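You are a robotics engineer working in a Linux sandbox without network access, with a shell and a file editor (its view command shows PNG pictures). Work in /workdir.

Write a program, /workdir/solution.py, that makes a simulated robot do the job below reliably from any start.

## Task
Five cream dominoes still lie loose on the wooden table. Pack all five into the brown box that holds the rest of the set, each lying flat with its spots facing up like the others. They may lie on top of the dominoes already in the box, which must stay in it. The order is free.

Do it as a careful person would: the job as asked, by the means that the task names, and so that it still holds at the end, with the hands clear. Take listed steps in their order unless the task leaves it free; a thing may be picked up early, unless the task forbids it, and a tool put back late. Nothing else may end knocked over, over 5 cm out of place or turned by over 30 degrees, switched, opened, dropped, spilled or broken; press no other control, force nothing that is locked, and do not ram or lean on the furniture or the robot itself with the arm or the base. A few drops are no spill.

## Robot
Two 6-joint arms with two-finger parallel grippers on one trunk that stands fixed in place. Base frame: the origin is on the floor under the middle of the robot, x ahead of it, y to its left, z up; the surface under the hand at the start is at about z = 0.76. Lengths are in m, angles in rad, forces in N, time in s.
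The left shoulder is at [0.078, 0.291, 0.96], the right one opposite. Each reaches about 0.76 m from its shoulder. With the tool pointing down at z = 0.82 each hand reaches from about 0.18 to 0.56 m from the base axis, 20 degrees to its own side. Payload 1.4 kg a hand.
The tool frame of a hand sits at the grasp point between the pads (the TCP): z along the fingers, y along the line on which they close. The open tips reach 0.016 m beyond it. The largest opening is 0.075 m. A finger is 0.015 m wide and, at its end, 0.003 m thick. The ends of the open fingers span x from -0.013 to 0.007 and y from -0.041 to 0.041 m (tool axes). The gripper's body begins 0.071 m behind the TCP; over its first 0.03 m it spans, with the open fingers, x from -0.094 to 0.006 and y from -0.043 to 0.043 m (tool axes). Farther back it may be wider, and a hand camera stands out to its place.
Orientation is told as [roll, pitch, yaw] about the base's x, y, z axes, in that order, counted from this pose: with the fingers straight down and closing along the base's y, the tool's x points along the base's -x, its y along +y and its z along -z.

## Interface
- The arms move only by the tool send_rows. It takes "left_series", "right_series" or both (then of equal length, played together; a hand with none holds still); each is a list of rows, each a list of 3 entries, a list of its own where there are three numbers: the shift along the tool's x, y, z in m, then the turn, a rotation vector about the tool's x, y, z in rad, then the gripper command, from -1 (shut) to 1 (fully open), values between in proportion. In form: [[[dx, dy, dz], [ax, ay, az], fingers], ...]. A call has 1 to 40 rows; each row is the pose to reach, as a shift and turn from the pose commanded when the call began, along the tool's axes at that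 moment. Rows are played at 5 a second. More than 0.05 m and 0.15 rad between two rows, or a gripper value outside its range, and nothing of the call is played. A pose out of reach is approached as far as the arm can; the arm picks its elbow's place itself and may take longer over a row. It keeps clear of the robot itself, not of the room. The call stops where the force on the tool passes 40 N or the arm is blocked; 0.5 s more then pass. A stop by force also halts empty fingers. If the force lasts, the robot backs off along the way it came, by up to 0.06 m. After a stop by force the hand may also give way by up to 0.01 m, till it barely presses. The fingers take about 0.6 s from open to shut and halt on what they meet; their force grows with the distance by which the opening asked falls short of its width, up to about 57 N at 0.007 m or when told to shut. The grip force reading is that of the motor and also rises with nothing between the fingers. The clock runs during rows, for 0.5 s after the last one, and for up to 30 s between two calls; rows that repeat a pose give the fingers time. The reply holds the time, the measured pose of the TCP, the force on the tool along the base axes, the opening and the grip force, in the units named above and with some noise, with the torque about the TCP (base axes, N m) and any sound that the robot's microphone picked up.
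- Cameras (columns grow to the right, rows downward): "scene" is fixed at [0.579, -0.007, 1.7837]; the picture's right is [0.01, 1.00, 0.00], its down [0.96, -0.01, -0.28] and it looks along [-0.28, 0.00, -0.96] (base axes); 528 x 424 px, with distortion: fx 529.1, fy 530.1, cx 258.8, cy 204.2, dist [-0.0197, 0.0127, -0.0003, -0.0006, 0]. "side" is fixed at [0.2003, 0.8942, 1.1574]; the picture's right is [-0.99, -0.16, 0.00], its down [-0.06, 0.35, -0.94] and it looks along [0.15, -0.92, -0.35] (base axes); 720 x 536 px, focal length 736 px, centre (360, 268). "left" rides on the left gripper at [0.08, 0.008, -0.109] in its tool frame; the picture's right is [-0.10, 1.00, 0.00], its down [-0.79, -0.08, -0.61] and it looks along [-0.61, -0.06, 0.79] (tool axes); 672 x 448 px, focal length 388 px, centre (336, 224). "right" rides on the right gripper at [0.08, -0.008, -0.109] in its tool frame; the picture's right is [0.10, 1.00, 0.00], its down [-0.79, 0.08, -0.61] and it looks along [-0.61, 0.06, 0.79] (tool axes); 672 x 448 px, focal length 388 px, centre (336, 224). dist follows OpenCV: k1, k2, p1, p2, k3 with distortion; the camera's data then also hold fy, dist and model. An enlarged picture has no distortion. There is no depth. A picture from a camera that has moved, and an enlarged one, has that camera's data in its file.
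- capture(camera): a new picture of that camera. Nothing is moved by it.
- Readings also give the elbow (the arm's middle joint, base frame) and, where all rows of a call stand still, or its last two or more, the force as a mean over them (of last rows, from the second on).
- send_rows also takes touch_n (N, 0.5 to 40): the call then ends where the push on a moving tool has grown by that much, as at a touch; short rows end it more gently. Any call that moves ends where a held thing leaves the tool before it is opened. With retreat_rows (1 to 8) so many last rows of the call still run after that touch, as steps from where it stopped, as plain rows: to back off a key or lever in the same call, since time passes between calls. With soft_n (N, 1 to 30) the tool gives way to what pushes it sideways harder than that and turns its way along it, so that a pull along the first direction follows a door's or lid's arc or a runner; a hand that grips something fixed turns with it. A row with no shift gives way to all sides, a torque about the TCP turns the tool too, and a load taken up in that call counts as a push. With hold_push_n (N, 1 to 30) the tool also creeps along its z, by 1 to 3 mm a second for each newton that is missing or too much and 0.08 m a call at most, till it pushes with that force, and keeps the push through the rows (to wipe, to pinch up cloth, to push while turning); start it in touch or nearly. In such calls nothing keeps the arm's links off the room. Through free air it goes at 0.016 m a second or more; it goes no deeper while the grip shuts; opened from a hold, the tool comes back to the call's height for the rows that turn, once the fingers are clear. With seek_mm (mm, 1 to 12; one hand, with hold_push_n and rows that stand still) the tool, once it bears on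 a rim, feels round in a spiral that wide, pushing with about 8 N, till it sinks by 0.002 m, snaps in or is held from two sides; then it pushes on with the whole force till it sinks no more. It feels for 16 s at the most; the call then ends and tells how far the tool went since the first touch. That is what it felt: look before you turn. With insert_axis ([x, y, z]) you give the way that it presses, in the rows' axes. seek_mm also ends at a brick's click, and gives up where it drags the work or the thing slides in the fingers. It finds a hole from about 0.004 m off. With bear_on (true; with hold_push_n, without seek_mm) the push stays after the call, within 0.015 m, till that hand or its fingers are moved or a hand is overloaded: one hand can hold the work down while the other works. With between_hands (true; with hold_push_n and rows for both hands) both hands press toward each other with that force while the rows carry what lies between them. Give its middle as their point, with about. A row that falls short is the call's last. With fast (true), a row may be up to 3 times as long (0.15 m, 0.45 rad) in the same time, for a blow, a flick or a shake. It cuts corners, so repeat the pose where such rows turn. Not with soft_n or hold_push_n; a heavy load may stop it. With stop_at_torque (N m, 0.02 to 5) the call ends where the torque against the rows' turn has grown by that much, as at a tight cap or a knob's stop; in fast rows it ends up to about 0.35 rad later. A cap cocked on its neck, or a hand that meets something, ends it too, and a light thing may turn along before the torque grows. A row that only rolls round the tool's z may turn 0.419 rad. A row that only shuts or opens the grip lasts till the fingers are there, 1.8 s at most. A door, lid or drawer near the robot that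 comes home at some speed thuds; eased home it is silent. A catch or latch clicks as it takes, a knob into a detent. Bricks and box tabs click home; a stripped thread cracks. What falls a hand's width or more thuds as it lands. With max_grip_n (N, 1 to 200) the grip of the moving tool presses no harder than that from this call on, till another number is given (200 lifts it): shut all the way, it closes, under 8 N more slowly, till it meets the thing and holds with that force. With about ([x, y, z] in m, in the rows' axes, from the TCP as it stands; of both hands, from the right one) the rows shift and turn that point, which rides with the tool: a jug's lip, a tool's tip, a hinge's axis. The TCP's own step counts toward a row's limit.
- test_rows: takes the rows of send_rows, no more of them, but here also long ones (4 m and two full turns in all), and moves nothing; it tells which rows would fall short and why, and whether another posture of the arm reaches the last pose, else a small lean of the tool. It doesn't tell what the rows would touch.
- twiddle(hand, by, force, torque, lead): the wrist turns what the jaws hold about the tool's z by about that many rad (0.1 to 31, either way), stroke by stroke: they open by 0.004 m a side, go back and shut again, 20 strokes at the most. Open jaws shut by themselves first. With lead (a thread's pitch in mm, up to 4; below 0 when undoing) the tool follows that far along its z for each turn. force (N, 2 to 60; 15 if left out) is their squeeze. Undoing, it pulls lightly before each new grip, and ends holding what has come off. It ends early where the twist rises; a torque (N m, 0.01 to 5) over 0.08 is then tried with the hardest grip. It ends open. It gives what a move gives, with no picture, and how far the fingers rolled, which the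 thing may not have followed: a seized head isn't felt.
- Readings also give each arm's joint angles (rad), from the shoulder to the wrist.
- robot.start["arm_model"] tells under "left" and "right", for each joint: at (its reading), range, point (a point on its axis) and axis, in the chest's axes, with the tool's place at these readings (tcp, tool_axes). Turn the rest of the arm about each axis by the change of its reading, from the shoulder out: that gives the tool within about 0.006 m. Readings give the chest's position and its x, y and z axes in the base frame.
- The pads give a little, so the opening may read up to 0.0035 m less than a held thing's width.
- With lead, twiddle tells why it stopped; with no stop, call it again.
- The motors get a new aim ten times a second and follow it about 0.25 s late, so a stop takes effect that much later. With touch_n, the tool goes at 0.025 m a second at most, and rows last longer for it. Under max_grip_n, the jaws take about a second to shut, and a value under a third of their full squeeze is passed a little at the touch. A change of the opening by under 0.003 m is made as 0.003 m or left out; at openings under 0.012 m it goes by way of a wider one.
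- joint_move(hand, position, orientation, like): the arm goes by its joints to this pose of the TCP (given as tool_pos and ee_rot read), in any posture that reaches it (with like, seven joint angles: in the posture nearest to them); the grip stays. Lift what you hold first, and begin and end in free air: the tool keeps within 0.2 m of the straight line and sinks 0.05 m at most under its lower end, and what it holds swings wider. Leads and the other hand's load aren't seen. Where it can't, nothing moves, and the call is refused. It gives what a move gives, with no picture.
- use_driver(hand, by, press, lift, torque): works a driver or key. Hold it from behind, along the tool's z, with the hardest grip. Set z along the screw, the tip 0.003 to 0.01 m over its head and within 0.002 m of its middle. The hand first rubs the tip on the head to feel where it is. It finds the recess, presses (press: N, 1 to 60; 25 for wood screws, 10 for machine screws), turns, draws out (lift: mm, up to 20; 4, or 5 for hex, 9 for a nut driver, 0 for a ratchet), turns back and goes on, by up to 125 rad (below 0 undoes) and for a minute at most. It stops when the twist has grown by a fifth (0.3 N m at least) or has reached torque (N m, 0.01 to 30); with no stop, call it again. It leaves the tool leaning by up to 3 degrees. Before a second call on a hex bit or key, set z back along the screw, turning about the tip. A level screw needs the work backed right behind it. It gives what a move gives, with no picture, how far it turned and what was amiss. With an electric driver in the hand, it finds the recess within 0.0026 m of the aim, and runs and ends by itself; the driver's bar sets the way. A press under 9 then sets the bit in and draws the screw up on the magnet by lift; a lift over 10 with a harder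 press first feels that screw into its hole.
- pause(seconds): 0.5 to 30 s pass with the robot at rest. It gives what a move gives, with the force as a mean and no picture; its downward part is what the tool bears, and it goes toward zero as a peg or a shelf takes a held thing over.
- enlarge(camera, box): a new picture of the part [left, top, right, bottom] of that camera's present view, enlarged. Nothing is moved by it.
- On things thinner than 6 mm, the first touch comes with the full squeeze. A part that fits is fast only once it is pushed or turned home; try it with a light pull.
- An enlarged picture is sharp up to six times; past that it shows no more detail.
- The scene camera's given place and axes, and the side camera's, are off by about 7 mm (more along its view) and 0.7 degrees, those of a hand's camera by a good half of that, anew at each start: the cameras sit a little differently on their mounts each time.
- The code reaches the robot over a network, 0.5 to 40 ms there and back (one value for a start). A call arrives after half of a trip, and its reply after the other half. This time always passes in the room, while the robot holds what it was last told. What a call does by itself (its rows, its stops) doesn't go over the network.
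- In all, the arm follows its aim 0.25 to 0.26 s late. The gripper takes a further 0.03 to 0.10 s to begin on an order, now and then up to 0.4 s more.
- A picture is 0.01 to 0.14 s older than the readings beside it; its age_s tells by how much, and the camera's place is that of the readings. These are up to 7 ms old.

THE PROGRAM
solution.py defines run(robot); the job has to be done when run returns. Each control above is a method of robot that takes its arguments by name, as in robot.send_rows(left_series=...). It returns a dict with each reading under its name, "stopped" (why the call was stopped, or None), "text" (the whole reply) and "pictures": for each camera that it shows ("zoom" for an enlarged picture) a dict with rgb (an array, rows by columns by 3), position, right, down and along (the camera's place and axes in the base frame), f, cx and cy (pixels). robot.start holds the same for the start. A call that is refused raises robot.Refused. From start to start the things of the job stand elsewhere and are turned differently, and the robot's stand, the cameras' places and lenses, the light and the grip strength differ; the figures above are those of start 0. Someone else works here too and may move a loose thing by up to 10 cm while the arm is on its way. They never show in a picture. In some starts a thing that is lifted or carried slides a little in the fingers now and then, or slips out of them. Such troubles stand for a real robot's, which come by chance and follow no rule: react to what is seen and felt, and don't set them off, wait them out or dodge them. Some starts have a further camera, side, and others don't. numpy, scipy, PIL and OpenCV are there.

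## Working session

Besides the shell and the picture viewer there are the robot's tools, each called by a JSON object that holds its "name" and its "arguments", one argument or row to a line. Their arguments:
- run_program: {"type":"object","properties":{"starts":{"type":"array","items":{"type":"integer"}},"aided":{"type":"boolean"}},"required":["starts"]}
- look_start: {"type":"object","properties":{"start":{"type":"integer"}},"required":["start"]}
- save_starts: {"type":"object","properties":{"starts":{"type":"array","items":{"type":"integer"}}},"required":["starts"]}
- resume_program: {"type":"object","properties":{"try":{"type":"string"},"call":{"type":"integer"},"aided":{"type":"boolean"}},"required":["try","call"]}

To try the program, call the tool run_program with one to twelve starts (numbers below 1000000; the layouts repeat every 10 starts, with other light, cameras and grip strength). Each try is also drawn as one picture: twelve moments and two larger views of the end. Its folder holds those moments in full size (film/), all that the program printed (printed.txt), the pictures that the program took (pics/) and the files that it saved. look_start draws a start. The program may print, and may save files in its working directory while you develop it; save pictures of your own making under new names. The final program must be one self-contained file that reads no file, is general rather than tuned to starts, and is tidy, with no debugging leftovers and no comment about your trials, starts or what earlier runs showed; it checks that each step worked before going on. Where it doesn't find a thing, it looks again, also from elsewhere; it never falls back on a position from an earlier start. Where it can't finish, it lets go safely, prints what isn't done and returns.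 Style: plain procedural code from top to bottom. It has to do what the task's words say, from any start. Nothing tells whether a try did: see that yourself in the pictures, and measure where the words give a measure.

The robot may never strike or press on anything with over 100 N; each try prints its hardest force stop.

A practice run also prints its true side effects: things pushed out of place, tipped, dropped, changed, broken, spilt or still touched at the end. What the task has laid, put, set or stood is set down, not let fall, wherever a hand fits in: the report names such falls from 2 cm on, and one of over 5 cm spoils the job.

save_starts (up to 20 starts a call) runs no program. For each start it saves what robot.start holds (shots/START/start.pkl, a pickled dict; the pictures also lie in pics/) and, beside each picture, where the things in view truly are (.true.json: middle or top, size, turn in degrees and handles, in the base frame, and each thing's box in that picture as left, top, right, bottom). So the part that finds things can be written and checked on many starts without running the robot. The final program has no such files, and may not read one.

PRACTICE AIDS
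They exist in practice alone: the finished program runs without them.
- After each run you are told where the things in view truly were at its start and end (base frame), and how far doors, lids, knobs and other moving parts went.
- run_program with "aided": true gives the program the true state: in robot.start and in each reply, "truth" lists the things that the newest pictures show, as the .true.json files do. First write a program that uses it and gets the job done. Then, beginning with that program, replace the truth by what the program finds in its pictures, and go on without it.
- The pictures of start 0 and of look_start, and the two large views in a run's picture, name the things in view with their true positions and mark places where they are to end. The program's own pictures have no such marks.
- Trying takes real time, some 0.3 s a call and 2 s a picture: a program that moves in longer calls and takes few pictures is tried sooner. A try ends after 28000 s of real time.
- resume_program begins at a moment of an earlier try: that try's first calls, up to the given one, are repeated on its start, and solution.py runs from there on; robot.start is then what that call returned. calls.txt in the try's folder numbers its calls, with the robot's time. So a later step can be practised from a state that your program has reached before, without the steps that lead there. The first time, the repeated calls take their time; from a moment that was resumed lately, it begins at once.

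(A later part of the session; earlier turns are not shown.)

```bash
cd /workdir/dev; ls; ls src; wc -l src/*; cat build.sh; cat src/a_base.py
```

```text
a.png
b.png
build.sh
c.png
data.pkl
h0.png
h1.png
kin.py
m0.png
m1.png
m2.png
m3.png
main.py
miss2.png
miss3.png
mont.py
mont2.py
old_experiment.py
reach.py
rec.pkl
replay.py
show.py
src
t1.py
t10.py
t11.py
t12.py
t13.py
t14.py
t15.py
t16.py
t2.py
t3.py
t4.py
t5.py
t6.py
t7.py
t8.py
t9.py
view1.py
view2.py
view3.py
vis.py
vis0.py
a_base.py
b_vision.py
c_survey.py
d_plan.py
e_job.py
z_debug.py
  301 src/a_base.py
  202 src/b_vision.py
  240 src/c_survey.py
  160 src/d_plan.py
  162 src/e_job.py
   51 src/z_debug.py
 1116 total
#!/bin/bash
cd /workdir/dev/src
cat [a-y]_*.py > ../main.py
if [ "$1" = final ]; then cp ../main.py /workdir/solution.py; else cat ../main.py z_debug.py > /workdir/solution.py; fi
python3 -c "import ast;ast.parse(open('/workdir/solution.py').read())" && wc -l /workdir/solution.py
"""Pack five loose dominoes, flat and spots up, into the box that holds the rest of the set.

Each round surveys the table with the scene camera, plans one grasp together with one place on
the top layer in the box, and steers both by the hand camera. The spots of a domino give its pose
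exactly, and so they show how far the true hand is from where its motors read it.

Poses are 4 x 4 matrices in the base frame. A domino's frame sits in the middle of its upper
face, with x along its length. A domino is named by its two spot counts.
"""
import itertools
import math

import cv2
import numpy as np
from scipy import ndimage
from scipy.optimize import least_squares
from scipy.spatial import cKDTree
from scipy.spatial.transform import Rotation

# The things of the job.
TO_PACK = 5
TABLE = 0.76
LENGTH, WIDTH, THICK = 0.05, 0.025, 0.01
SPOT_STEP = 0.00685
BOX_INSIDE = np.array([0.146, 0.081])
BOX_WALL = 0.009
LAYER = TABLE + 0.024
RIM = TABLE + 0.034

# The arms. Joints are counted as turn, shoulder, elbow bend, wrist, roll and twist.
DOWN = np.diag([-1.0, 1.0, -1.0])
SHOULDER_OUT, UPPER_ARM, FOREARM, WRIST_LINK = 0.02, 0.264, 0.2522, 0.074
ELBOW_KINK = 0.2402
WRIST = np.array([-0.044, 0.0, -0.1662])
LOWEST = np.array([-2.0, -1.0, 0.36, -1.45, -1.2, -1.95])
HIGHEST = np.array([2.0, 1.9, 2.6, 1.45, 1.2, 1.95])
FRICTION = np.array([0.003, 0.009, 0.007, 0.004, 0.004, 0.004])
NO_ERROR = np.zeros(6)

# The grippers.
FULL_OPENING = 0.075
TIP = np.array([0.0065, 0.0, 0.016])
TIP_AS_SEEN = np.array([0.0065, 0.0, 0.0145])
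TIP_GAP = 0.002
GRIP_FORCE = 35
HOVER, NEAR = 0.08, 0.038
CARRY = RIM + 0.015


class Setback(Exception):
    """A step did not work out, and the round has to be begun anew."""


# ---------------------------------------------------------------- geometry

def rot(vector):
    return cv2.Rodrigues(np.array(vector, float))[0]


def rotvec(matrix):
    return Rotation.from_matrix(matrix).as_rotvec()


def pose(axes, point):
    result = np.eye(4)
    result[:3, :3], result[:3, 3] = axes, point
    return result


def level_pose(x, y, z, yaw=0.0):
    return pose(rot([0, 0, yaw]), [x, y, z])


def inv(frame):
    return pose(frame[:3, :3].T, -frame[:3, :3].T @ frame[:3, 3])


def apply(frame, points):
    return np.asarray(points) @ frame[:3, :3].T + frame[:3, 3]


def on_plane(points):
    points = np.asarray(points)
    return np.concatenate([points, np.zeros(points.shape[:-1] + (1,))], -1)


def yaw_of(frame):
    return math.atan2(frame[1, 0], frame[0, 0])


def tilt_of(frame):
    return math.acos(min(frame[2, 2], 1.0))


def apart(a, b):
    """Horizontal distance between two poses."""
    return math.hypot(*(a[:2, 3] - b[:2, 3]))


def angle_between(a, b):
    return np.linalg.norm(rotvec(a[:3, :3].T @ b[:3, :3]))


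def turned_like(frame, model):
    """The pose of a domino or the box, end for end if that is nearer to the model."""
    return frame if frame[:3, 0] @ model[:3, 0] >= 0 else frame @ np.diag([-1.0, -1.0, 1.0, 1.0])


def corners(domino):
    return apply(domino, list(itertools.product((-LENGTH / 2, LENGTH / 2), (-WIDTH / 2, WIDTH / 2), (-THICK, 0))))


# ---------------------------------------------------------------- arm model

def hand_axes(turn, lean, roll, twist):
    return rot([0, 0, turn]) @ rot([0, lean, 0]) @ rot([roll, 0, 0]) @ rot([0, 0, twist]) @ DOWN


def hand_angles(turn, axes):
    m = rot([0, 0, -turn]) @ axes @ DOWN
    return np.array([math.atan2(m[0, 2], m[2, 2]), -math.asin(np.clip(m[1, 2], -1, 1)), math.atan2(m[1, 0], m[1, 1])])


def arm_span(q):
    """How far out and up the forearm's end is from the shoulder."""
    return (UPPER_ARM * math.sin(q[1]) + FOREARM * math.sin(q[1] + q[2]),
            UPPER_ARM * math.cos(q[1]) + FOREARM * math.cos(q[1] + q[2]))


def tool_pose(arm, q, error=NO_ERROR):
    """The tool's pose at joint angles q: as it reads or, given the arm's error, as it truly is.

    An error is a shift of the TCP followed by offsets of the hand's lean, roll and twist.
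    """
    angles = np.array([q[1] + q[2] + q[3] + ELBOW_KINK - math.pi, q[4], q[5]])
    out, up = arm_span(q)
    out += SHOULDER_OUT - WRIST_LINK * math.sin(angles[0])
    wrist = arm["base"] + [out * math.cos(q[0]), out * math.sin(q[0]), up - WRIST_LINK * math.cos(angles[0])]
    return pose(hand_axes(q[0], *angles + error[3:]), wrist - hand_axes(q[0], *angles) @ WRIST + error[:3])


def joints_for(arm, tool, error=NO_ERROR):
    """The inverse of tool_pose. A pose out of reach gives a straight elbow."""
    tcp, axes = tool[:3, 3] - error[:3] - arm["base"], tool[:3, :3]
    for _ in range(4 if error.any() else 1):
        wrist = tcp + axes @ WRIST
        turn = math.atan2(wrist[1], wrist[0])
        lean, roll, twist = hand_angles(turn, tool[:3, :3]) - error[3:]
        axes = hand_axes(turn, lean, roll, twist)
    out = math.hypot(wrist[0], wrist[1]) - SHOULDER_OUT + WRIST_LINK * math.sin(lean)
    up = wrist[2] + WRIST_LINK * math.cos(lean)
    bend = math.acos(np.clip((out ** 2 + up ** 2 - UPPER_ARM ** 2 - FOREARM ** 2) / (2 * UPPER_ARM * FOREARM), -1, 1))
    shoulder = math.atan2(out, up) - math.atan2(FOREARM * math.sin(bend), UPPER_ARM + FOREARM * math.cos(bend))
    return np.array([turn, shoulder, bend, lean + math.pi - ELBOW_KINK - shoulder - bend, roll, twist])


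def raised(q, height):
    """Joint angles that lift the tool by swinging the shoulder, with its axes and the elbow kept."""
    out, up = arm_span(q)
    swing = math.asin(np.clip((up + height) / math.hypot(out, up), -1, 1)) - math.atan2(up, out)
    return q + swing * np.array([0, -1, 0, 1, 0, 0])


def error_near(arm, place):
    """The arm's error as it was last seen nearest to this place."""
    return min(arm["errors"], key=lambda entry: apart(entry[0], place), default=(None, NO_ERROR))[1]


def true_pose(arm):
    return tool_pose(arm, arm["q"], error_near(arm, arm["read"]))


def true_joints(arm, tool):
    """Joint angles that bring the true hand to this pose."""
    return joints_for(arm, tool, error_near(arm, tool))


def note_true_pose(arm, tool):
    """Keep what a picture has shown of the true hand as the arm's error hereabouts."""
    turn, read = arm["q"][0], arm["read"]
    error = np.r_[tool[:3, 3] - read[:3, 3], hand_angles(turn, tool[:3, :3]) - hand_angles(turn, read[:3, :3])]
    arm["errors"] = [entry for entry in arm["errors"] if apart(entry[0], tool) > 0.06] + [(tool, error)]


# ---------------------------------------------------------------- moving

def take_readings(arm, reply):
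    hand = arm["hand"]
    axes = Rotation.from_euler("xyz", reply[hand + "_ee_rot"]).as_matrix() @ DOWN
    arm["read"] = pose(axes, reply[hand + "_tool_pos"])
    arm["q"] = joints_for(arm, arm["read"])
    arm["width"] = reply[hand + "_grip_width"]


def make_arm(robot, hand):
    start = robot.start
    points = np.array(start["arm_model"][hand]["point"]) @ np.array(start["chest axes"]) + start["chest position"]
    arm = {"robot": robot, "hand": hand, "side": 1 if hand == "left" else -1, "errors": [], "parked": False,
           "base": np.r_[points[0, :2], points[1, 2]], "opening": FULL_OPENING,
           "lead_up": FRICTION, "lead_down": -FRICTION}
    take_readings(arm, start)
    arm["aim"] = arm["q"]
    arm["mount"] = inv(arm["read"]) @ camera_pose(start["pictures"][hand])
    return arm


def send(arm, aims):
    """Play joint aims as rows, with more rows put in where a step would be too long for one."""
    origin = inv(tool_pose(arm, arm["aim"]))
    fingers = 2 * arm["opening"] / FULL_OPENING - 1
    rows = []
    for a, b in zip([arm["aim"], *aims], aims):
        step = inv(tool_pose(arm, a)) @ tool_pose(arm, b)
        parts = 1 + int(max(np.linalg.norm(step[:3, 3]) / 0.047, np.linalg.norm(rotvec(step[:3, :3])) / 0.135))
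        for k in range(1, parts + 1):
            row = origin @ tool_pose(arm, a + (b - a) * k / parts)
            rows.append([row[:3, 3].tolist(), rotvec(row[:3, :3]).tolist(), fingers])
    reply = arm["robot"].send_rows(**{arm["hand"] + "_series": rows}, max_grip_n=GRIP_FORCE)
    take_readings(arm, reply)
    arm["parked"] = False
    arm["aim"] = arm["q"] if reply["stopped"] else aims[-1]
    if reply["stopped"]:
        raise Setback(f"the {arm['hand']} arm stopped: {reply['stopped']}")


def follow(arm, path):
    """Move along joint angles, aiming ahead of each joint by what its friction last held it back."""
    start = last = arm["q"]
    lead = wanted = arm["aim"] - start
    way, aims = np.zeros(6), []
    for q in path:
        moves = np.abs(q - last) > 0.0008
        way, last = np.where(moves, np.sign(q - last), way), np.where(moves, q, last)
        wanted = np.where(way > 0, np.maximum(wanted, 0.85 * arm["lead_up"]), wanted)
        wanted = np.where(way < 0, np.minimum(wanted, 0.85 * arm["lead_down"]), wanted)
        lead = np.clip(0.3 * lead + 0.7 * wanted, -0.04, 0.04)
        aims.append(last + lead)
    send(arm, aims + [last + np.clip(wanted, -0.04, 0.04)])
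    lag, moved = np.clip(arm["aim"] - arm["q"], -0.03, 0.03), np.abs(arm["q"] - start) > 0.002
    arm["lead_up"] = np.where(moved & (way > 0), lag, arm["lead_up"])
    arm["lead_down"] = np.where(moved & (way < 0), lag, arm["lead_down"])


def way_between(arm, start, goal, count):
    """Joint angles from start to goal along which the tool's height changes evenly."""
    heights = np.linspace(tool_pose(arm, start)[2, 3], tool_pose(arm, goal)[2, 3], count)
    return np.array([raised(q, z - tool_pose(arm, q)[2, 3]) for q, z in zip(np.linspace(start, goal, count), heights)])


def glide(arm, goal, speed=0.035):
    """Move smoothly to joint angles, and slowly where the elbow is nearly straight."""
    way = way_between(arm, arm["q"], goal, 25)
    tools = [tool_pose(arm, q) for q in way]
    clock = np.cumsum([0] + [
        max(np.linalg.norm(b[:3, 3] - a[:3, 3]) / speed, angle_between(a, b) / 0.11,
            abs(q[2] - p[2]) / np.clip(0.25 * q[2] ** 2, 0.02, 0.15), 1e-6)
        for a, b, p, q in zip(tools, tools[1:], way, way[1:])])
    for span in itertools.pairwise(np.linspace(0, clock[-1], int(clock[-1] / 22) + 2)):
        count = int(1.5 * (span[1] - span[0])) + 2
        share = np.arange(1, count + 1) / count
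        times = span[0] + (span[1] - span[0]) * share ** 2 * (3 - 2 * share)
        follow(arm, np.array([np.interp(times, clock, joint) for joint in way.T]).T)


def settle(arm, goal, slack=0.0007):
    """Work against the joints' friction until the readings show these joint angles."""
    tool = tool_pose(arm, goal)
    for _ in range(5):
        miss = tool[:3, 3] - arm["read"][:3, 3]
        if abs(miss[2]) < slack and math.hypot(*miss[:2]) < 1.6 * slack and angle_between(tool, arm["read"]) < 15 * slack:
            return
        follow(arm, [goal])


def set_fingers(arm, opening):
    arm["opening"] = min(opening, FULL_OPENING)
    send(arm, [arm["aim"]] * (6 if opening == 0 else 3))


def rise(arm, height):
    """Bring the true TCP up to this height if it is below."""
    missing = height - true_pose(arm)[2, 3]
    if missing > 0.002:
        glide(arm, raised(arm["q"], missing), 0.02)


def park(arm):
    """Take the arm out of the scene camera's view, and renew its aim there."""
    if arm["parked"]:
        return
    rise(arm, RIM + HOVER)
    rest = pose(hand_axes(1.2 * arm["side"], 0, 0, 0), arm["base"] + [0.08, 0.21 * arm["side"], 0.04])
    arm["opening"] = FULL_OPENING
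    glide(arm, joints_for(arm, rest), 0.045)
    try:
        take_readings(arm, arm["robot"].joint_move(
            hand=arm["hand"], position=rest[:3, 3].tolist(), orientation=[0, 0, 1.2 * arm["side"]]))
        arm["aim"] = joints_for(arm, rest)
    except arm["robot"].Refused:
        pass
    arm["parked"] = True
```

```bash
cd /workdir/dev; cat src/b_vision.py
```

```text
# ---------------------------------------------------------------- reading spots

PIXEL = 0.0004
SITES = np.array([[half * LENGTH / 4 + i * SPOT_STEP, j * SPOT_STEP]
                  for half in (-1, 1) for i in (-1, 0, 1) for j in (-1, 0, 1)])
BARE = np.array([[side * x, y] for side in (-1, 1) for x in (0.0018, 0.009, 0.016, 0.0232)
                 for y in (-0.0106, -0.0034, 0.0034, 0.0106)])


def camera_pose(picture):
    axes = np.array([picture["right"], picture["down"], picture["along"]]).T
    return pose(Rotation.from_matrix(axes).as_matrix(), picture["position"])


def project(picture, points):
    """Pixels of points that are given in the camera's frame."""
    depth = np.maximum(points[..., 2], 1e-3)
    x, y = points[..., 0] / depth, points[..., 1] / depth
    k1, k2, p1, p2, k3 = picture.get("dist", np.zeros(5))
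    r2 = np.minimum(x * x + y * y, 2)
    gain = 1 + r2 * (k1 + r2 * (k2 + r2 * k3))
    x, y = x * gain + 2 * p1 * x * y + p2 * (r2 + 2 * x * x), y * gain + p1 * (r2 + 2 * y * y) + 2 * p2 * x * y
    return np.stack([picture["cx"] + picture["f"] * x, picture["cy"] + picture.get("fy", picture["f"]) * y], -1)


def top_view(picture, plane, half, pixel=PIXEL):
    """The picture redrawn as seen square on to a plane, which is given in the camera's frame."""
    line = np.arange(-int(half / pixel), int(half / pixel) + 1) * pixel
    uv = project(picture, apply(plane, on_plane(np.stack(np.meshgrid(line, line), -1)))).astype(np.float32) - 0.5
    return cv2.remap(picture["rgb"].astype(np.float32), uv[..., 0], uv[..., 1], cv2.INTER_LINEAR)


def sample(view, points):
    middle = (len(view) - 1) / 2
    return ndimage.map_coordinates(view, [points[..., 1] / PIXEL + middle, points[..., 0] / PIXEL + middle], order=1)


def blur(view, sigma):
    return cv2.GaussianBlur(view, (0, 0), sigma)


def redness(view):
    return (view[..., 0] - view[..., 1]) / (view[..., 0] + view[..., 1] + 1)


def find_spots(view):
    """Middles and contrasts of the round dark spots on cream ground in a top view."""
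    grey = view.mean(2)
    soft = np.log(blur(grey, 1.3) + 5)
    ring = 0.0035 * np.array([[math.cos(a), math.sin(a)] for a in np.arange(16) * math.pi / 8])
    around = np.min([np.roll(soft, np.round(step / PIXEL).astype(int), (0, 1)) for step in ring], 0)
    depth = blur(around - soft, 1.0)
    rows, columns = np.nonzero((depth > 0.02) & (depth == cv2.dilate(depth, np.ones((11, 11)))) & (around > math.log(30)))
    spots = (np.stack([columns, rows], 1) - (len(view) - 1) / 2) * PIXEL
    spots = spots[sample(blur(redness(view), 1.5), spots[:, None] + ring).mean(1) < 0.085]
    disc = np.array(list(itertools.product(range(-8, 9), repeat=2))) * PIXEL
    disc = disc[np.hypot(*disc.T) < 0.0033]
    core = np.hypot(*disc.T) < 0.0014
    ring_to_disc = np.c_[np.ones(len(disc)), disc] @ np.linalg.pinv(np.c_[np.ones(len(ring)), ring])
    for _ in range(4):
        ground = sample(grey, spots[:, None] + ring) @ ring_to_disc.T
        dark = 1 - sample(grey, spots[:, None] + disc) / np.maximum(ground, 1)
        contrast = np.maximum(dark[:, core].mean(1), 1e-3)
        weight = np.clip((dark / contrast[:, None] - 0.25) * 2, 0, 1) + 1e-6
        spots = spots + weight @ disc / weight.sum(1)[:, None]
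    radius = np.sqrt(weight.sum(1) / math.pi) * PIXEL
    spread = np.sqrt(2 * (weight @ (disc ** 2).sum(1)) / weight.sum(1))
    good = (radius > 0.0016) & (radius < 0.0031) & (spread < 1.1 * radius) & (contrast > 0.025)
    return spots[good], contrast[good]


def fit_lattice(tree, guess):
    """Fit a face's lattice of sites to the spots: its affine map, the sites hit and their spots."""
    sites, lattice = np.c_[SITES, np.ones(len(SITES))], guess
    for tolerance in (0.0022, 0.0022, 0.001):
        gap, nearest = tree.query(sites @ lattice)
        hit = gap < tolerance
        if hit.sum() < 3:
            return None
        used = sites[hit]
        lattice = guess + np.linalg.solve(used.T @ used + np.diag([4e-6, 4e-6, 0]),
                                          used.T @ (tree.data[nearest[hit]] - used @ guess))
    return lattice, hit, nearest[hit]


def read_faces(picture, plane, half):
    """The spotted faces that lie near a plane, which is given in the camera's frame."""
    view = top_view(picture, plane, half)
    spots, contrast = find_spots(view)
    if len(spots) < 3:
        return []
    tree, bright, found = cKDTree(spots), blur(view[..., 1:].mean(2), 1.0), {}
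    for (i, j), quarter in itertools.product(tree.query_pairs(0.0235), range(4)):
        # Any half with two spots or more has a pair in opposite corners.
        along = complex(*spots[j] - spots[i]) * 1j ** quarter / (2 * SPOT_STEP * (1 + 1j))
        if abs(along) < 0.8:
            continue
        axes = np.array([[along.real, along.imag], [-along.imag, along.real]])
        fit = fit_lattice(tree, np.vstack([axes, (spots[i] + spots[j]) / 2 + axes[0] * LENGTH / 4]))
        if fit is None:
            continue
        lattice, hit, used = fit
        inside = (np.abs((spots - lattice[2]) @ np.linalg.inv(lattice[:2])) < [0.024, 0.0115]).all(1)
        stray = contrast[inside].sum() - contrast[used].sum()
        halves = hit.reshape(2, 9)
        whole = (halves == halves[:, ::-1]).all()
        # Two patterns in the right places vouch for a face, even in a finger's shadow. Else it must be evenly cream.
        sure = halves.any(1).all() and (whole or len(used) >= 7)
        ground = sample(bright, BARE @ lattice[:2] + lattice[2])
        stain = np.clip((0.35 if sure else 0.88) - ground / (np.percentile(ground, 75) + 1), 0, 0.4).sum()
        long, short = np.linalg.svd(lattice[:2], compute_uv=False)
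        strength = np.median(contrast[used])
        if stray < 0.5 * strength and stain < 2.5 and long < 1.3 * short and (len(used) >= 5 or strength > 0.2):
            yaw = math.atan2(lattice[0, 1] - lattice[1, 0], lattice[0, 0] + lattice[1, 1])
            found[frozenset(used), *np.round(lattice[2] / 0.004)] = (len(used) - 3 * stain - 3 * (not whole), used, {
                "name": tuple(sorted(halves.sum(1).tolist(), reverse=True)), "whole": whole,
                "sites": SITES[hit] @ [1, 1j], "rays": apply(plane, on_plane(spots[used])),
                "pose": plane @ level_pose(*lattice[2], 0, yaw)})
    faces, taken = [], set()
    for score, used, face in sorted(found.values(), key=lambda entry: -entry[0]):
        if score > 1.5 and taken.isdisjoint(used) and np.std(lay_out(face, fit_axes([face], plane))[1]) < 0.0002:
            taken.update(used)
            faces.append(face)
    return faces


def lay_out(face, axes):
    """Where a face must be if it lies square to these axes, and how far its spots are from their sites."""
    rays, sites = face["rays"] @ axes, face["sites"]
    seen = (rays[:, 0] + 1j * rays[:, 1]) / -rays[:, 2]
    scale = np.vdot(sites - sites.mean(), seen) / np.vdot(sites - sites.mean(), sites)
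    middle = (seen - scale * sites).mean()
    where = pose(axes @ rot([0, 0, np.angle(scale)]), axes @ [middle.real, middle.imag, -1] / abs(scale))
    return where, (seen - scale * sites - middle) / abs(scale)


def fit_axes(faces, plane):
    """The axes, near those of the plane, to which these faces lie square."""
    def misfit(tilt):
        rest = np.concatenate([lay_out(face, plane[:3, :3] @ rot([*tilt, 0]))[1] for face in faces]) / 0.0001
        return np.r_[rest.real, rest.imag, tilt / 0.06]

    return plane[:3, :3] @ rot([*least_squares(misfit, np.zeros(2), loss="cauchy").x, 0])


def fit_face(face, plane):
    """The pose of one face in the camera's frame."""
    return lay_out(face, fit_axes([face], plane))[0]


# ---------------------------------------------------------------- the hand camera's mount

def hand_picture(arm):
    return arm["robot"].capture(camera=arm["hand"])["pictures"][arm["hand"]]


def fingertip_pixel(warmth, column, row):
    """The apex of a finger's dark outline near this pixel, if it stands against even ground."""
    window = warmth[row - 45:row + 60, column - 50:column + 51]
    dark, light = np.percentile(window[-25:], 10), np.percentile(window, 60)
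    labels = ndimage.label(window < (dark + light) / 2)[0]
    if light < dark + 25 or not labels[-1].any():
        return None
    finger = labels == np.bincount(labels[-1][labels[-1] > 0]).argmax()
    widths = finger.sum(1)
    top = np.argmax(widths >= 3)
    if not (6 <= top < 80 and 6 <= widths[top + 6] <= 18 and 14 <= widths[top + 22] <= 40):
        return None
    middle = np.nonzero(finger[top + 2:top + 7])[1].mean()
    x = round(middle)
    ground = window[top - 6:top - 2, max(x - 6, 0):x + 7]
    if ground.min() < dark + 0.7 * (ground.max() - dark):
        return None
    edge = window[top - 3:top + 5, x - 1:x + 2].mean(1)
    above = np.clip((edge - edge[-1]) / (edge[0] - edge[-1]), 0, 1).sum()
    return column - 50 + middle + 0.5, row - 45 + top - 3 + above


def calibrate_mount(arm):
    """Find where the hand camera truly sits, from the open fingertips seen against the table."""
    mount, warmth, shifts = arm["mount"], -np.inf, []
    spread = np.array([0, FULL_OPENING + 0.003, 0])
    for reach, turn in ((0.3, -0.1), (0.33, 0.1), (0.38, 0), (0.28, 0.25), (0.42, 0.15), (0.42, -0.15), (0.26, 0)):
        turn *= arm["side"]
        spot = arm["base"] + [reach * math.cos(turn), reach * math.sin(turn), -0.04]
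        glide(arm, joints_for(arm, pose(hand_axes(turn, 0, 0, 0), spot)), 0.045)
        picture = hand_picture(arm)
        colours = blur(picture["rgb"].astype(np.float32), 0.7)
        warmth = np.maximum(warmth, colours[..., 0] - 0.5 * colours[..., 2])
        expected = project(picture, apply(inv(mount), [TIP_AS_SEEN - spread / 2, TIP_AS_SEEN + spread / 2]))
        tips = [fingertip_pixel(warmth, *pixel) for pixel in expected.astype(int)]
        if None in tips:
            continue
        rays = np.c_[(np.array(tips) - [picture["cx"], picture["cy"]]) / picture["f"], [1, 1]] @ mount[:3, :3].T
        depths = np.linalg.lstsq(np.c_[-rays[0], rays[1]], spread, rcond=None)[0]
        shifts.append(TIP_AS_SEEN - mount[:3, 3] - depths @ rays / 2)
        if len(shifts) > 1 and np.linalg.norm(shifts[-1] - shifts[-2]) < 0.0007:
            break
    if shifts and np.linalg.norm(shifts[-1]) < 0.02:
        arm["mount"] = pose(mount[:3, :3], mount[:3, 3] + shifts[-1])
```

```bash
cd /workdir/dev; cat src/c_survey.py
```

```text
# ---------------------------------------------------------------- surveying the table

def pale_mask(view, pixel):
    """Where a top view is cream and lighter than its surroundings, and how dark the spots in it are."""
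    light = np.log(blur(view[..., 1:].mean(2), 0.7) + 10)
    filled = cv2.morphologyEx(light, cv2.MORPH_CLOSE, np.ones((int(0.004 / pixel) * 2 + 1,) * 2))
    disc = cv2.getStructuringElement(cv2.MORPH_ELLIPSE, (int(0.024 / pixel) * 2 + 1,) * 2)
    return (cv2.morphologyEx(filled, cv2.MORPH_TOPHAT, disc) > 0.2) & (blur(redness(view), 0.7) < 0.07), filled - light


def pale_patches(view, pixel):
    """Middle, yaw and sides of the cream patches that lie on the wood in a top view."""
    labels, count = ndimage.label(ndimage.binary_opening(pale_mask(view, pixel)[0], iterations=round(0.002 / pixel)))
    wood, patches = blur(redness(view), 1.0) > 0.07, []
    for label in range(1, count + 1):
        patch = labels == label
        if not 2e-4 < patch.sum() * pixel ** 2 < 4e-3:
            continue
        distance = ndimage.distance_transform_edt(~patch) * pixel
        if wood[(distance > 0.005) & (distance < 0.015)].mean() > 0.4:
            middle, sides, angle = cv2.minAreaRect(cv2.findNonZero(patch.astype(np.uint8)))
            yaw = math.radians(angle if sides[0] > sides[1] else angle + 90)
            patches.append((level_pose(*(np.array(middle) - (len(view) - 1) / 2) * pixel, 0, yaw),
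                            (np.sort(sides)[::-1] + 1) * pixel))
    return patches


def close_view(robot, overview, place, half):
    """An enlarged scene picture of the square around a place, and that place in the camera's frame."""
    square = apply(inv(camera_pose(overview)) @ place, on_plane(list(itertools.product((-half, half), repeat=2))))
    pixels, (rows, columns) = project(overview, square), overview["rgb"].shape[:2]
    low = np.clip(pixels.min(0), 0, [columns - 30, rows - 30])
    high = np.clip(pixels.max(0), low + 30, [columns, rows])
    picture = robot.enlarge(camera="scene", box=np.r_[low, high].astype(int).tolist())["pictures"]["zoom"]
    return picture, inv(camera_pose(picture)) @ place


def faces_around(picture, plane, half):
    """The faces in a fixed camera's picture, taken to lie in the given plane."""
    faces = read_faces(picture, plane, half)
    for face in faces:
        face["pose"] = camera_pose(picture) @ face["pose"]
    return faces


def box_around(faces):
    """The pose of the box, from the rows of faces that fill it evenly."""
    yaws = np.array([yaw_of(face["pose"]) for face in faces])
    agree = np.abs(np.sin(yaws[:, None] - yaws)) < 0.08
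    in_rows = agree[agree.sum(1).argmax()]
    axes = rot([0, 0, np.angle(np.exp(2j * yaws[in_rows]).sum()) / 2])
    places = np.array([face["pose"][:3, 3] for face in faces])[in_rows] @ axes
    for axis, span in enumerate(2 * BOX_INSIDE - [LENGTH, WIDTH]):
        offsets = places[:, axis] - places[:, axis, None]
        windows = (offsets >= 0) & (offsets < span)
        places = places[windows[windows.sum(1).argmax()]]
    if len(places) < 7:
        return None
    return pose(axes, axes @ [*(places.min(0) + places.max(0))[:2] / 2, LAYER])


def in_box(world, place, margin=0.0):
    return (np.abs(apply(inv(world["box"]), place[:3, 3])[:2]) < BOX_INSIDE + margin).all()


def survey_box(robot, world, overview, place):
    """Renew the box's pose and the map of the faces in it. Heights come from the hand cameras."""
    for _ in range(3):
        faces = faces_around(*close_view(robot, overview, place, 0.19), 0.19)
        rows = [face for face in faces if face["whole"] and face["name"] not in world["ours"]]
        box = box_around(rows) if rows else None
        if box is None:
            continue
        if apart(box, place) < 0.04:
            break
        place = level_pose(*box[:3, 3])
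    else:
        raise Setback("the box is not to be seen")
    if world["box"] is not None:
        box = turned_like(box, world["box"])
        for known in [*world["cells"].values(), *world["ours"].values()]:
            known["pose"] = box @ inv(world["box"]) @ known["pose"]
    world["box"] = box
    for face in faces:
        if not face["whole"] or not in_box(world, face["pose"], BOX_WALL):
            continue
        name = face["name"]
        if name in world["ours"]:
            if apart(world["ours"][name]["pose"], face["pose"]) > 0.006:
                world["ours"][name] = {"name": name, "pose": face["pose"], "checked": False}
        elif name in world["cells"] and apart(world["cells"][name]["pose"], face["pose"]) < 0.015:
            world["cells"][name]["pose"] = level_pose(*face["pose"][:2, 3], world["cells"][name]["pose"][2, 3], yaw_of(face["pose"]))
        elif all(apart(cell["pose"], face["pose"]) > 0.02 or not cell["checked"] for cell in world["cells"].values()):
            world["cells"].setdefault(name, {"name": name, "pose": face["pose"], "checked": False})


def survey(robot, world):
    """Find the box and the loose dominoes with the scene camera."""
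    overview = robot.capture(camera="scene")["pictures"]["scene"]
    middle, pixel = level_pose(0.45, 0, TABLE + THICK), 0.002
    view = top_view(overview, inv(camera_pose(overview)) @ middle, 0.66, pixel)
    pale, spots = pale_mask(view, pixel)
    densest = cv2.minMaxLoc(blur(ndimage.binary_closing(pale, iterations=3) * spots, 0.05 / pixel))[3]
    survey_box(robot, world, overview,
               middle @ level_pose(*(np.array(densest) - (len(view) - 1) / 2) * pixel, LAYER - TABLE - THICK))
    earlier, world["loose"] = world["loose"], []
    for patch, _ in pale_patches(view, pixel):
        place = middle @ patch
        if in_box(world, place, 0.003) or not 0.17 < place[0, 3] < 0.9:
            continue
        same = [domino for domino in earlier if domino["name"] and apart(domino["pose"], place) < 0.003
                and abs(math.sin(yaw_of(domino["pose"]) - yaw_of(place))) < 0.08]
        for domino in same or identify(*close_view(robot, overview, place, 0.07)):
            if not in_box(world, domino["pose"]) and all(apart(domino["pose"], other["pose"]) > 0.01 for other in world["loose"]):
                world["loose"].append(domino)


def identify(picture, plane):
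    """The dominoes in the middle of an enlarged picture. One whose spots don't show has no name."""
    place = camera_pose(picture) @ plane
    faces = [face for face in faces_around(picture, plane, 0.07) if apart(face["pose"], place) < 0.04]
    if faces:
        return [{"name": face["name"] if face["whole"] else None, "pose": face["pose"]} for face in faces]
    return [{"name": None, "pose": place @ patch} for patch, sides in pale_patches(top_view(picture, plane, 0.07, 0.001), 0.001)
            if math.hypot(*patch[:2, 3]) < 0.02 and abs(sides[0] - LENGTH) < 0.009 and sides[1] < WIDTH + 0.009]


# ---------------------------------------------------------------- looking with the hand

def look_at(arm, domino, search):
    """Find a domino with the hand camera. Returns whether it has been moved.

    A small difference from where it should show is the arm's error; a large one is the domino's.
    """
    tool = true_pose(arm)
    camera = tool @ arm["mount"]
    plane = inv(camera) @ domino["pose"]
    faces = [face for face in read_faces(hand_picture(arm), plane, search + 0.04) if len(face["sites"]) >= 5]
    for face in faces:
        face["pose"] = turned_like(camera @ fit_face(face, plane), domino["pose"])
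    faces = [face for face in faces if face["name"] == domino["name"] or apart(face["pose"], domino["pose"]) < 0.025]
    if not faces:
        raise Setback("the domino is not where it was")
    face = min(faces, key=lambda face: apart(face["pose"], domino["pose"]))
    if face["whole"] and len(face["sites"]) > sum(domino["name"] or ()):
        domino["name"] = face["name"]
    seen = face["pose"]
    moved = apart(seen, domino["pose"]) > min(search, 0.025) or abs(yaw_of(inv(domino["pose"]) @ seen)) > 0.15
    if moved:
        domino["pose"] = level_pose(*seen[:2, 3], TABLE + THICK, yaw_of(seen))
    note_true_pose(arm, domino["pose"] @ inv(seen) @ tool)
    return moved


def look_at_held(arm, picture, load):
    """Renew the pose of the held domino in the tool's frame. Returns whether its face was seen."""
    for swing in (0, 0.35, -0.35):
        plane = inv(arm["mount"]) @ pose(rot([0, swing, 0]) @ load["pose"][:3, :3], load["pose"][:3, 3])
        for face in read_faces(picture, plane, 0.05):
            seen = turned_like(arm["mount"] @ fit_face(face, plane), load["pose"])
            shift = np.linalg.norm(seen[:3, 3] - load["pose"][:3, 3])
            between_pads = abs(seen[1, 3]) < 0.005 and np.abs(seen[1, :2]).max() > 0.99
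            named = face["whole"] and face["name"] == load["name"]
            if between_pads and len(face["sites"]) >= 6 and shift < (0.04 if named else 0.008):
                load["pose"] = seen
                return True
    return False


def pair_with_map(world, faces, camera):
    """Faces in a hand picture with their entries in the map: by name or, if part hidden, by place."""
    marks = [*world["cells"].values(), *(world["ours"][name] for name in world["ours"] if is_packed(world, name))]
    pairs = []
    for face, mark in itertools.product(faces, marks):
        seen = camera @ face["pose"]
        named = face["whole"] and face["name"] == mark["name"]
        placed = mark["checked"] and len(face["sites"]) >= 6 and apart(seen, mark["pose"]) < 0.01
        covered = any(other is not mark and apart(other["pose"], mark["pose"]) < 0.02
                      and other["pose"][2, 3] > mark["pose"][2, 3] for other in marks)
        if (named or placed and not covered) and abs(math.sin(yaw_of(seen) - yaw_of(mark["pose"]))) < (0.4 if named else 0.08):
            pairs.append((face, mark))
    return pairs


def on_a_layer(seen):
    """The pose of a face that lies level, at the height of its layer; None if it is between layers."""
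    height = LAYER + THICK * round((seen[2, 3] - LAYER) / THICK)
    return level_pose(*seen[:2, 3], height, yaw_of(seen)) if abs(seen[2, 3] - height) < 0.003 else None


def look_in_box(arm, world, picture, place, held=None):
    """Find the true hand from the faces in the box around a place, and note how those lie.

    Returns whether enough of them showed.
    """
    tool = true_pose(arm)
    plane = inv(tool @ arm["mount"]) @ level_pose(*place[:2, 3], LAYER)
    faces = [face for face in read_faces(picture, plane, 0.16) if face["name"] != held]
    pairs = pair_with_map(world, faces, tool @ arm["mount"])
    if not pairs:
        return False
    axes = fit_axes([face for face, _ in pairs], plane)
    upright = Rotation.align_vectors([0, 0, 1], (tool @ arm["mount"])[:3, :3] @ axes[:, 2])[0].as_matrix()
    tool = pose(upright @ tool[:3, :3], tool[:3, 3])
    seen = np.array([turned_like(tool @ arm["mount"] @ lay_out(face, axes)[0], mark["pose"]) for face, mark in pairs])
    mapped = np.array([mark["pose"] for _, mark in pairs])
    turn = np.median([yaw_of(inv(a) @ b) for a, b in zip(seen, mapped)])
    shifts = mapped[:, :3, 3] - seen[:, :3, 3] @ rot([0, 0, turn]).T
    agree = np.linalg.norm((shifts - np.median(shifts, 0))[:, :2], axis=1) < 0.005
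    known = agree & [mark["checked"] for _, mark in pairs]
    if known.any() and sum(len(face["sites"]) for (face, _), good in zip(pairs, agree) if good) >= 10:
        lift = np.median(shifts[known, 2])
    elif agree.sum() >= 7:
        heights = np.sort(seen[agree, 2, 3])
        lift = LAYER - np.median(heights[np.abs(heights - heights[-2]) < 0.004])
    else:
        return False
    correction = level_pose(*np.median(shifts[agree, :2], 0), lift, turn)
    note_true_pose(arm, correction @ tool)

    for (face, mark), where, good in zip(pairs, correction @ seen, agree):
        if good and not mark["checked"] and on_a_layer(where) is not None:
            mark["pose"][2, 3], mark["checked"] = on_a_layer(where)[2, 3], True
    camera = correction @ tool @ arm["mount"]
    for face in faces:
        if face["whole"] and face["name"] in world["ours"]:
            alone, level = camera @ fit_face(face, plane), on_a_layer(camera @ lay_out(face, axes)[0])
            if in_box(world, alone, BOX_WALL):
                flat = level is not None and tilt_of(alone) < 0.06
                world["ours"][face["name"]] = {"name": face["name"], "pose": level if flat else alone, "checked": True}
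    return True


def is_packed(world, name):
    """Whether a hand camera has seen this domino lie flat, spots up, inside the box."""
    domino = world["ours"][name]
    return (domino["checked"] and tilt_of(domino["pose"]) < 0.06 and domino["pose"][2, 3] < RIM + 0.004
            and all(in_box(world, level_pose(*corner), 0.003) for corner in corners(domino["pose"])))
```

```bash
cd /workdir/dev; cat src/d_plan.py
```

```text
# ---------------------------------------------------------------- planning

def hand_points(arm, opening):
    """Points on the outside of the fingers, the gripper's body and the camera, in the tool's frame."""
    points = []
    for back in (0, 0.005, 0.01, 0.017, 0.025, 0.035, 0.045, 0.058, 0.075):
        front = -0.007 - 0.85 * back - 1.4 * max(back - 0.058, 0)
        inner, outer = opening / 2, opening / 2 + 0.003 + 0.25 * back
        points += itertools.product(np.linspace(front, 0.007, 2 + int((0.007 - front) / 0.009)),
                                    (-outer, -inner, inner, outer), [TIP[2] - back])
    side = 0.053 + 0.16 * opening
    points += itertools.product(np.linspace(-0.097, 0.015, 8), np.linspace(-side, side, 9), (-0.062, -0.1))
    camera = itertools.product((-0.016, 0, 0.016), (-0.016, 0, 0.016), (-0.028, -0.012, 0.003))
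    return np.vstack([points, apply(arm["mount"], list(camera))])


def outline(domino):
    """Points round the upper and lower edges of a domino."""
    return apply(domino, list(itertools.product(np.linspace(-LENGTH / 2, LENGTH / 2, 7),
                                                np.linspace(-WIDTH / 2, WIDTH / 2, 4), (-THICK, 0))))


def obstacles(world, but=None):
    """Blocks for the hand to keep off, as inverse poses and half sizes."""
    blocks = [(level_pose(0, 0, 0.8), [0.17, 0.44, 0.07])]
    outside, height = BOX_INSIDE + BOX_WALL, (RIM - TABLE) / 2
    for side in (-1, 1):
        middle = side * (BOX_INSIDE + BOX_WALL / 2)
        blocks.append((world["box"] @ level_pose(middle[0], 0, RIM - LAYER - height), [BOX_WALL / 2, outside[1], height]))
        blocks.append((world["box"] @ level_pose(0, middle[1], RIM - LAYER - height), [outside[0], BOX_WALL / 2, height]))
    for domino in [*world["loose"], *world["ours"].values()]:
        if domino is not but:
            blocks.append((domino["pose"] @ level_pose(0, 0, -THICK / 2), [LENGTH / 2, WIDTH / 2, THICK / 2]))
    return np.array([inv(frame) for frame, _ in blocks]), np.array([half for _, half in blocks])


def clearance(points, blocks):
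    frames, halves = blocks
    local = points @ frames[:, :3, :3].transpose(0, 2, 1) + frames[:, None, :3, 3]
    return math.sqrt((np.maximum(np.abs(local) - halves[:, None], 0) ** 2).sum(2).min())


def hover_pose(arm, tool):
    """A tool pose above this one, from which the camera has the place well in view."""
    hover = tool_pose(arm, raised(joints_for(arm, tool), HOVER))
    back = np.r_[tool[:2, 0], 0]
    hover[:3, 3] += back * max((inv(hover) @ tool)[0, 3] + 0.01, 0) / (back @ back)
    return hover


def strain(arm, tool):
    """The cost of holding the true hand at this pose and above it; infinite where it can't be done."""
    cost = 0
    for q in (joints_for(arm, tool), true_joints(arm, tool)):
        if any((p < LOWEST).any() or (p > HIGHEST).any() for p in (q, raised(q, NEAR))):
            return math.inf
        cost += 20 * max(0.7 - q[2], 0) ** 2 + 2 * max(abs(q[5]) - 1.4, 0) + 0.1 * abs(q[5]) + 0.3 * abs(q[4])
    hover = hover_pose(arm, tool)
    q, camera = true_joints(arm, hover), (hover @ arm["mount"])[:2, 3]
    if (q < LOWEST).any() or (q > HIGHEST).any():
        return math.inf
    return cost if math.hypot(*camera - arm["base"][:2]) > 0.11 else math.inf


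def tightness(arm, tool, points, blocks):
    """The cost of bringing these points of the hand down to this pose among the blocks."""
    q = joints_for(arm, tool)
    swept = np.vstack([apply(tool_pose(arm, raised(q, height)), points) for height in (0, 0.012, 0.03)])
    room = clearance(swept, blocks)
    return 4 * max(1 - room / 0.013, 0) ** 2 if room > 0.003 else math.inf


def free_slots(world):
    """Places for a domino on the top layer, with their costs, the cheapest first."""
    cells = [cell["pose"] for cell in world["cells"].values() if cell["checked"] and abs(cell["pose"][2, 3] - LAYER) < 0.004]
    taken = [domino["pose"] for domino in world["ours"].values() if domino["pose"][2, 3] > LAYER + 0.002]
    roomy = [cell for cell in cells if all(apart(cell, other) > 0.058 for other in taken)]
    options = [(0, cell[:2, 3], 0) for cell in cells]
    for a, b in itertools.combinations(cells, 2):
        along, across = np.abs((inv(a) @ b)[:2, 3])
        if along < LENGTH + 0.01 and across < 0.006:
            options.append((1, (a + b)[:2, 3] / 2, 0))
        elif along < 0.006 and across < WIDTH + 0.013:
            options.append((3, (a + b)[:2, 3] / 2, math.pi / 2))
    slots = []
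    for cost, middle, turn in options:
        slot = level_pose(*middle, LAYER + THICK, yaw_of(world["box"]) + turn)
        if all(apart(slot, other) > WIDTH for other in taken):
            cost += 0.1 * (TO_PACK - 1 - len(taken)) * sum(apart(slot, cell) < 0.058 for cell in roomy)
            slots += [(cost, slot), (cost, slot @ level_pose(0, 0, 0, math.pi))]
    return sorted(slots, key=lambda entry: entry[0])


def laying_pose(held, width, slot, tip):
    """The tool pose that sets a held domino on a slot, tipped about the closing line if need be."""
    axes = slot[:3, :3] @ held[:3, :3].T @ rot([0, tip, 0])
    tool = pose(axes, slot[:3, 3] - axes @ held[:3, 3])
    fingertips = list(itertools.product((-TIP[0], TIP[0]), (-width / 2, width / 2), [TIP[2]]))
    tool[2, 3] += slot[2, 3] - THICK - apply(tool, np.vstack([corners(held), fingertips]))[:, 2].min()
    return tool


def plan_laying(arm, held, width, slots, blocks, limit=math.inf):
    """The cheapest way to lay a held domino on one of the slots, if one costs less than the limit."""
    shapes = [(cost, gap, np.vstack([hand_points(arm, width + gap), outline(held)])) for cost, gap in ((0, 0.016), (0.5, 0.008))]
    best = None
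    for tip_cost, tip in ((0, 0), (2, 0.12), (2, -0.12), (5, 0.25), (5, -0.25)):
        for slot_cost, slot in slots:
            if tip_cost + slot_cost >= limit:
                break
            tool = laying_pose(held, width, slot, tip)
            reach_cost = tip_cost + slot_cost + strain(arm, tool)
            for gap_cost, gap, points in shapes:
                if reach_cost + gap_cost < limit:
                    cost = reach_cost + gap_cost + tightness(arm, tool, points, blocks)
                    if cost < limit:
                        limit, best = cost, {"cost": cost, "slot": slot, "tip": tip, "gap": gap, "tool": tool}
    return best


def grasps():
    """Tool poses in a domino's frame, with their costs and the width between the pads."""
    for quarter, pitch in itertools.product(range(4), np.radians(np.arange(0, 41, 5))):
        turn = level_pose(0, 0, 0, quarter * math.pi / 2)
        axes = rot([0, -pitch, 0]) @ DOWN
        for shift in (0,) if quarter % 2 else (0, -0.01, 0.013):
            grasp = turn @ pose(axes, [shift - 0.005, 0, TIP_GAP - THICK] - axes @ TIP)
            yield 1.5 * (quarter % 2) + 80 * abs(shift) + 2 * pitch + 4 * pitch ** 2, grasp, LENGTH if quarter % 2 else WIDTH


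def past_trouble(world, arm, tool):
    """The cost of trying again what has gone wrong before."""
    return sum(1 + 3 * (hand == arm["hand"] and angle_between(tried, tool) < 0.15)
               for hand, tried in world["trouble"] if apart(tried, tool) < 0.03)


def plan_packing(arms, world, dominoes):
    """The cheapest choice of arm, domino, grasp and slot, or None."""
    slots, options = free_slots(world), []
    for arm, domino in itertools.product(arms, dominoes):
        if apart(domino["pose"], level_pose(*arm["base"])) < 0.72:
            for cost, grasp, width in grasps():
                tool = domino["pose"] @ grasp
                cost += strain(arm, tool) + past_trouble(world, arm, tool) + (0 if domino["name"] else 3)
                options.append((cost, arm, domino, grasp, width))
    best, limit = None, math.inf
    for cost, arm, domino, grasp, width in sorted(options, key=lambda option: option[0]):
        if not slots or cost + slots[0][0] >= limit:
            break
        blocks, tool = obstacles(world, domino), domino["pose"] @ grasp
        room_cost, opening = min((extra + tightness(arm, tool, hand_points(arm, width + gap), blocks), width + gap)
                                 for extra, gap in ((0, 0.024), (1, 0.012)))
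        cost += room_cost
        laying = plan_laying(arm, inv(grasp), width, slots, blocks, limit - cost) if cost < limit else None
        if laying:
            limit = cost + laying["cost"]
            best = {"cost": limit, "arm": arm, "domino": domino, "grasp": grasp, "width": width, "opening": opening, "laying": laying}
    return best
```

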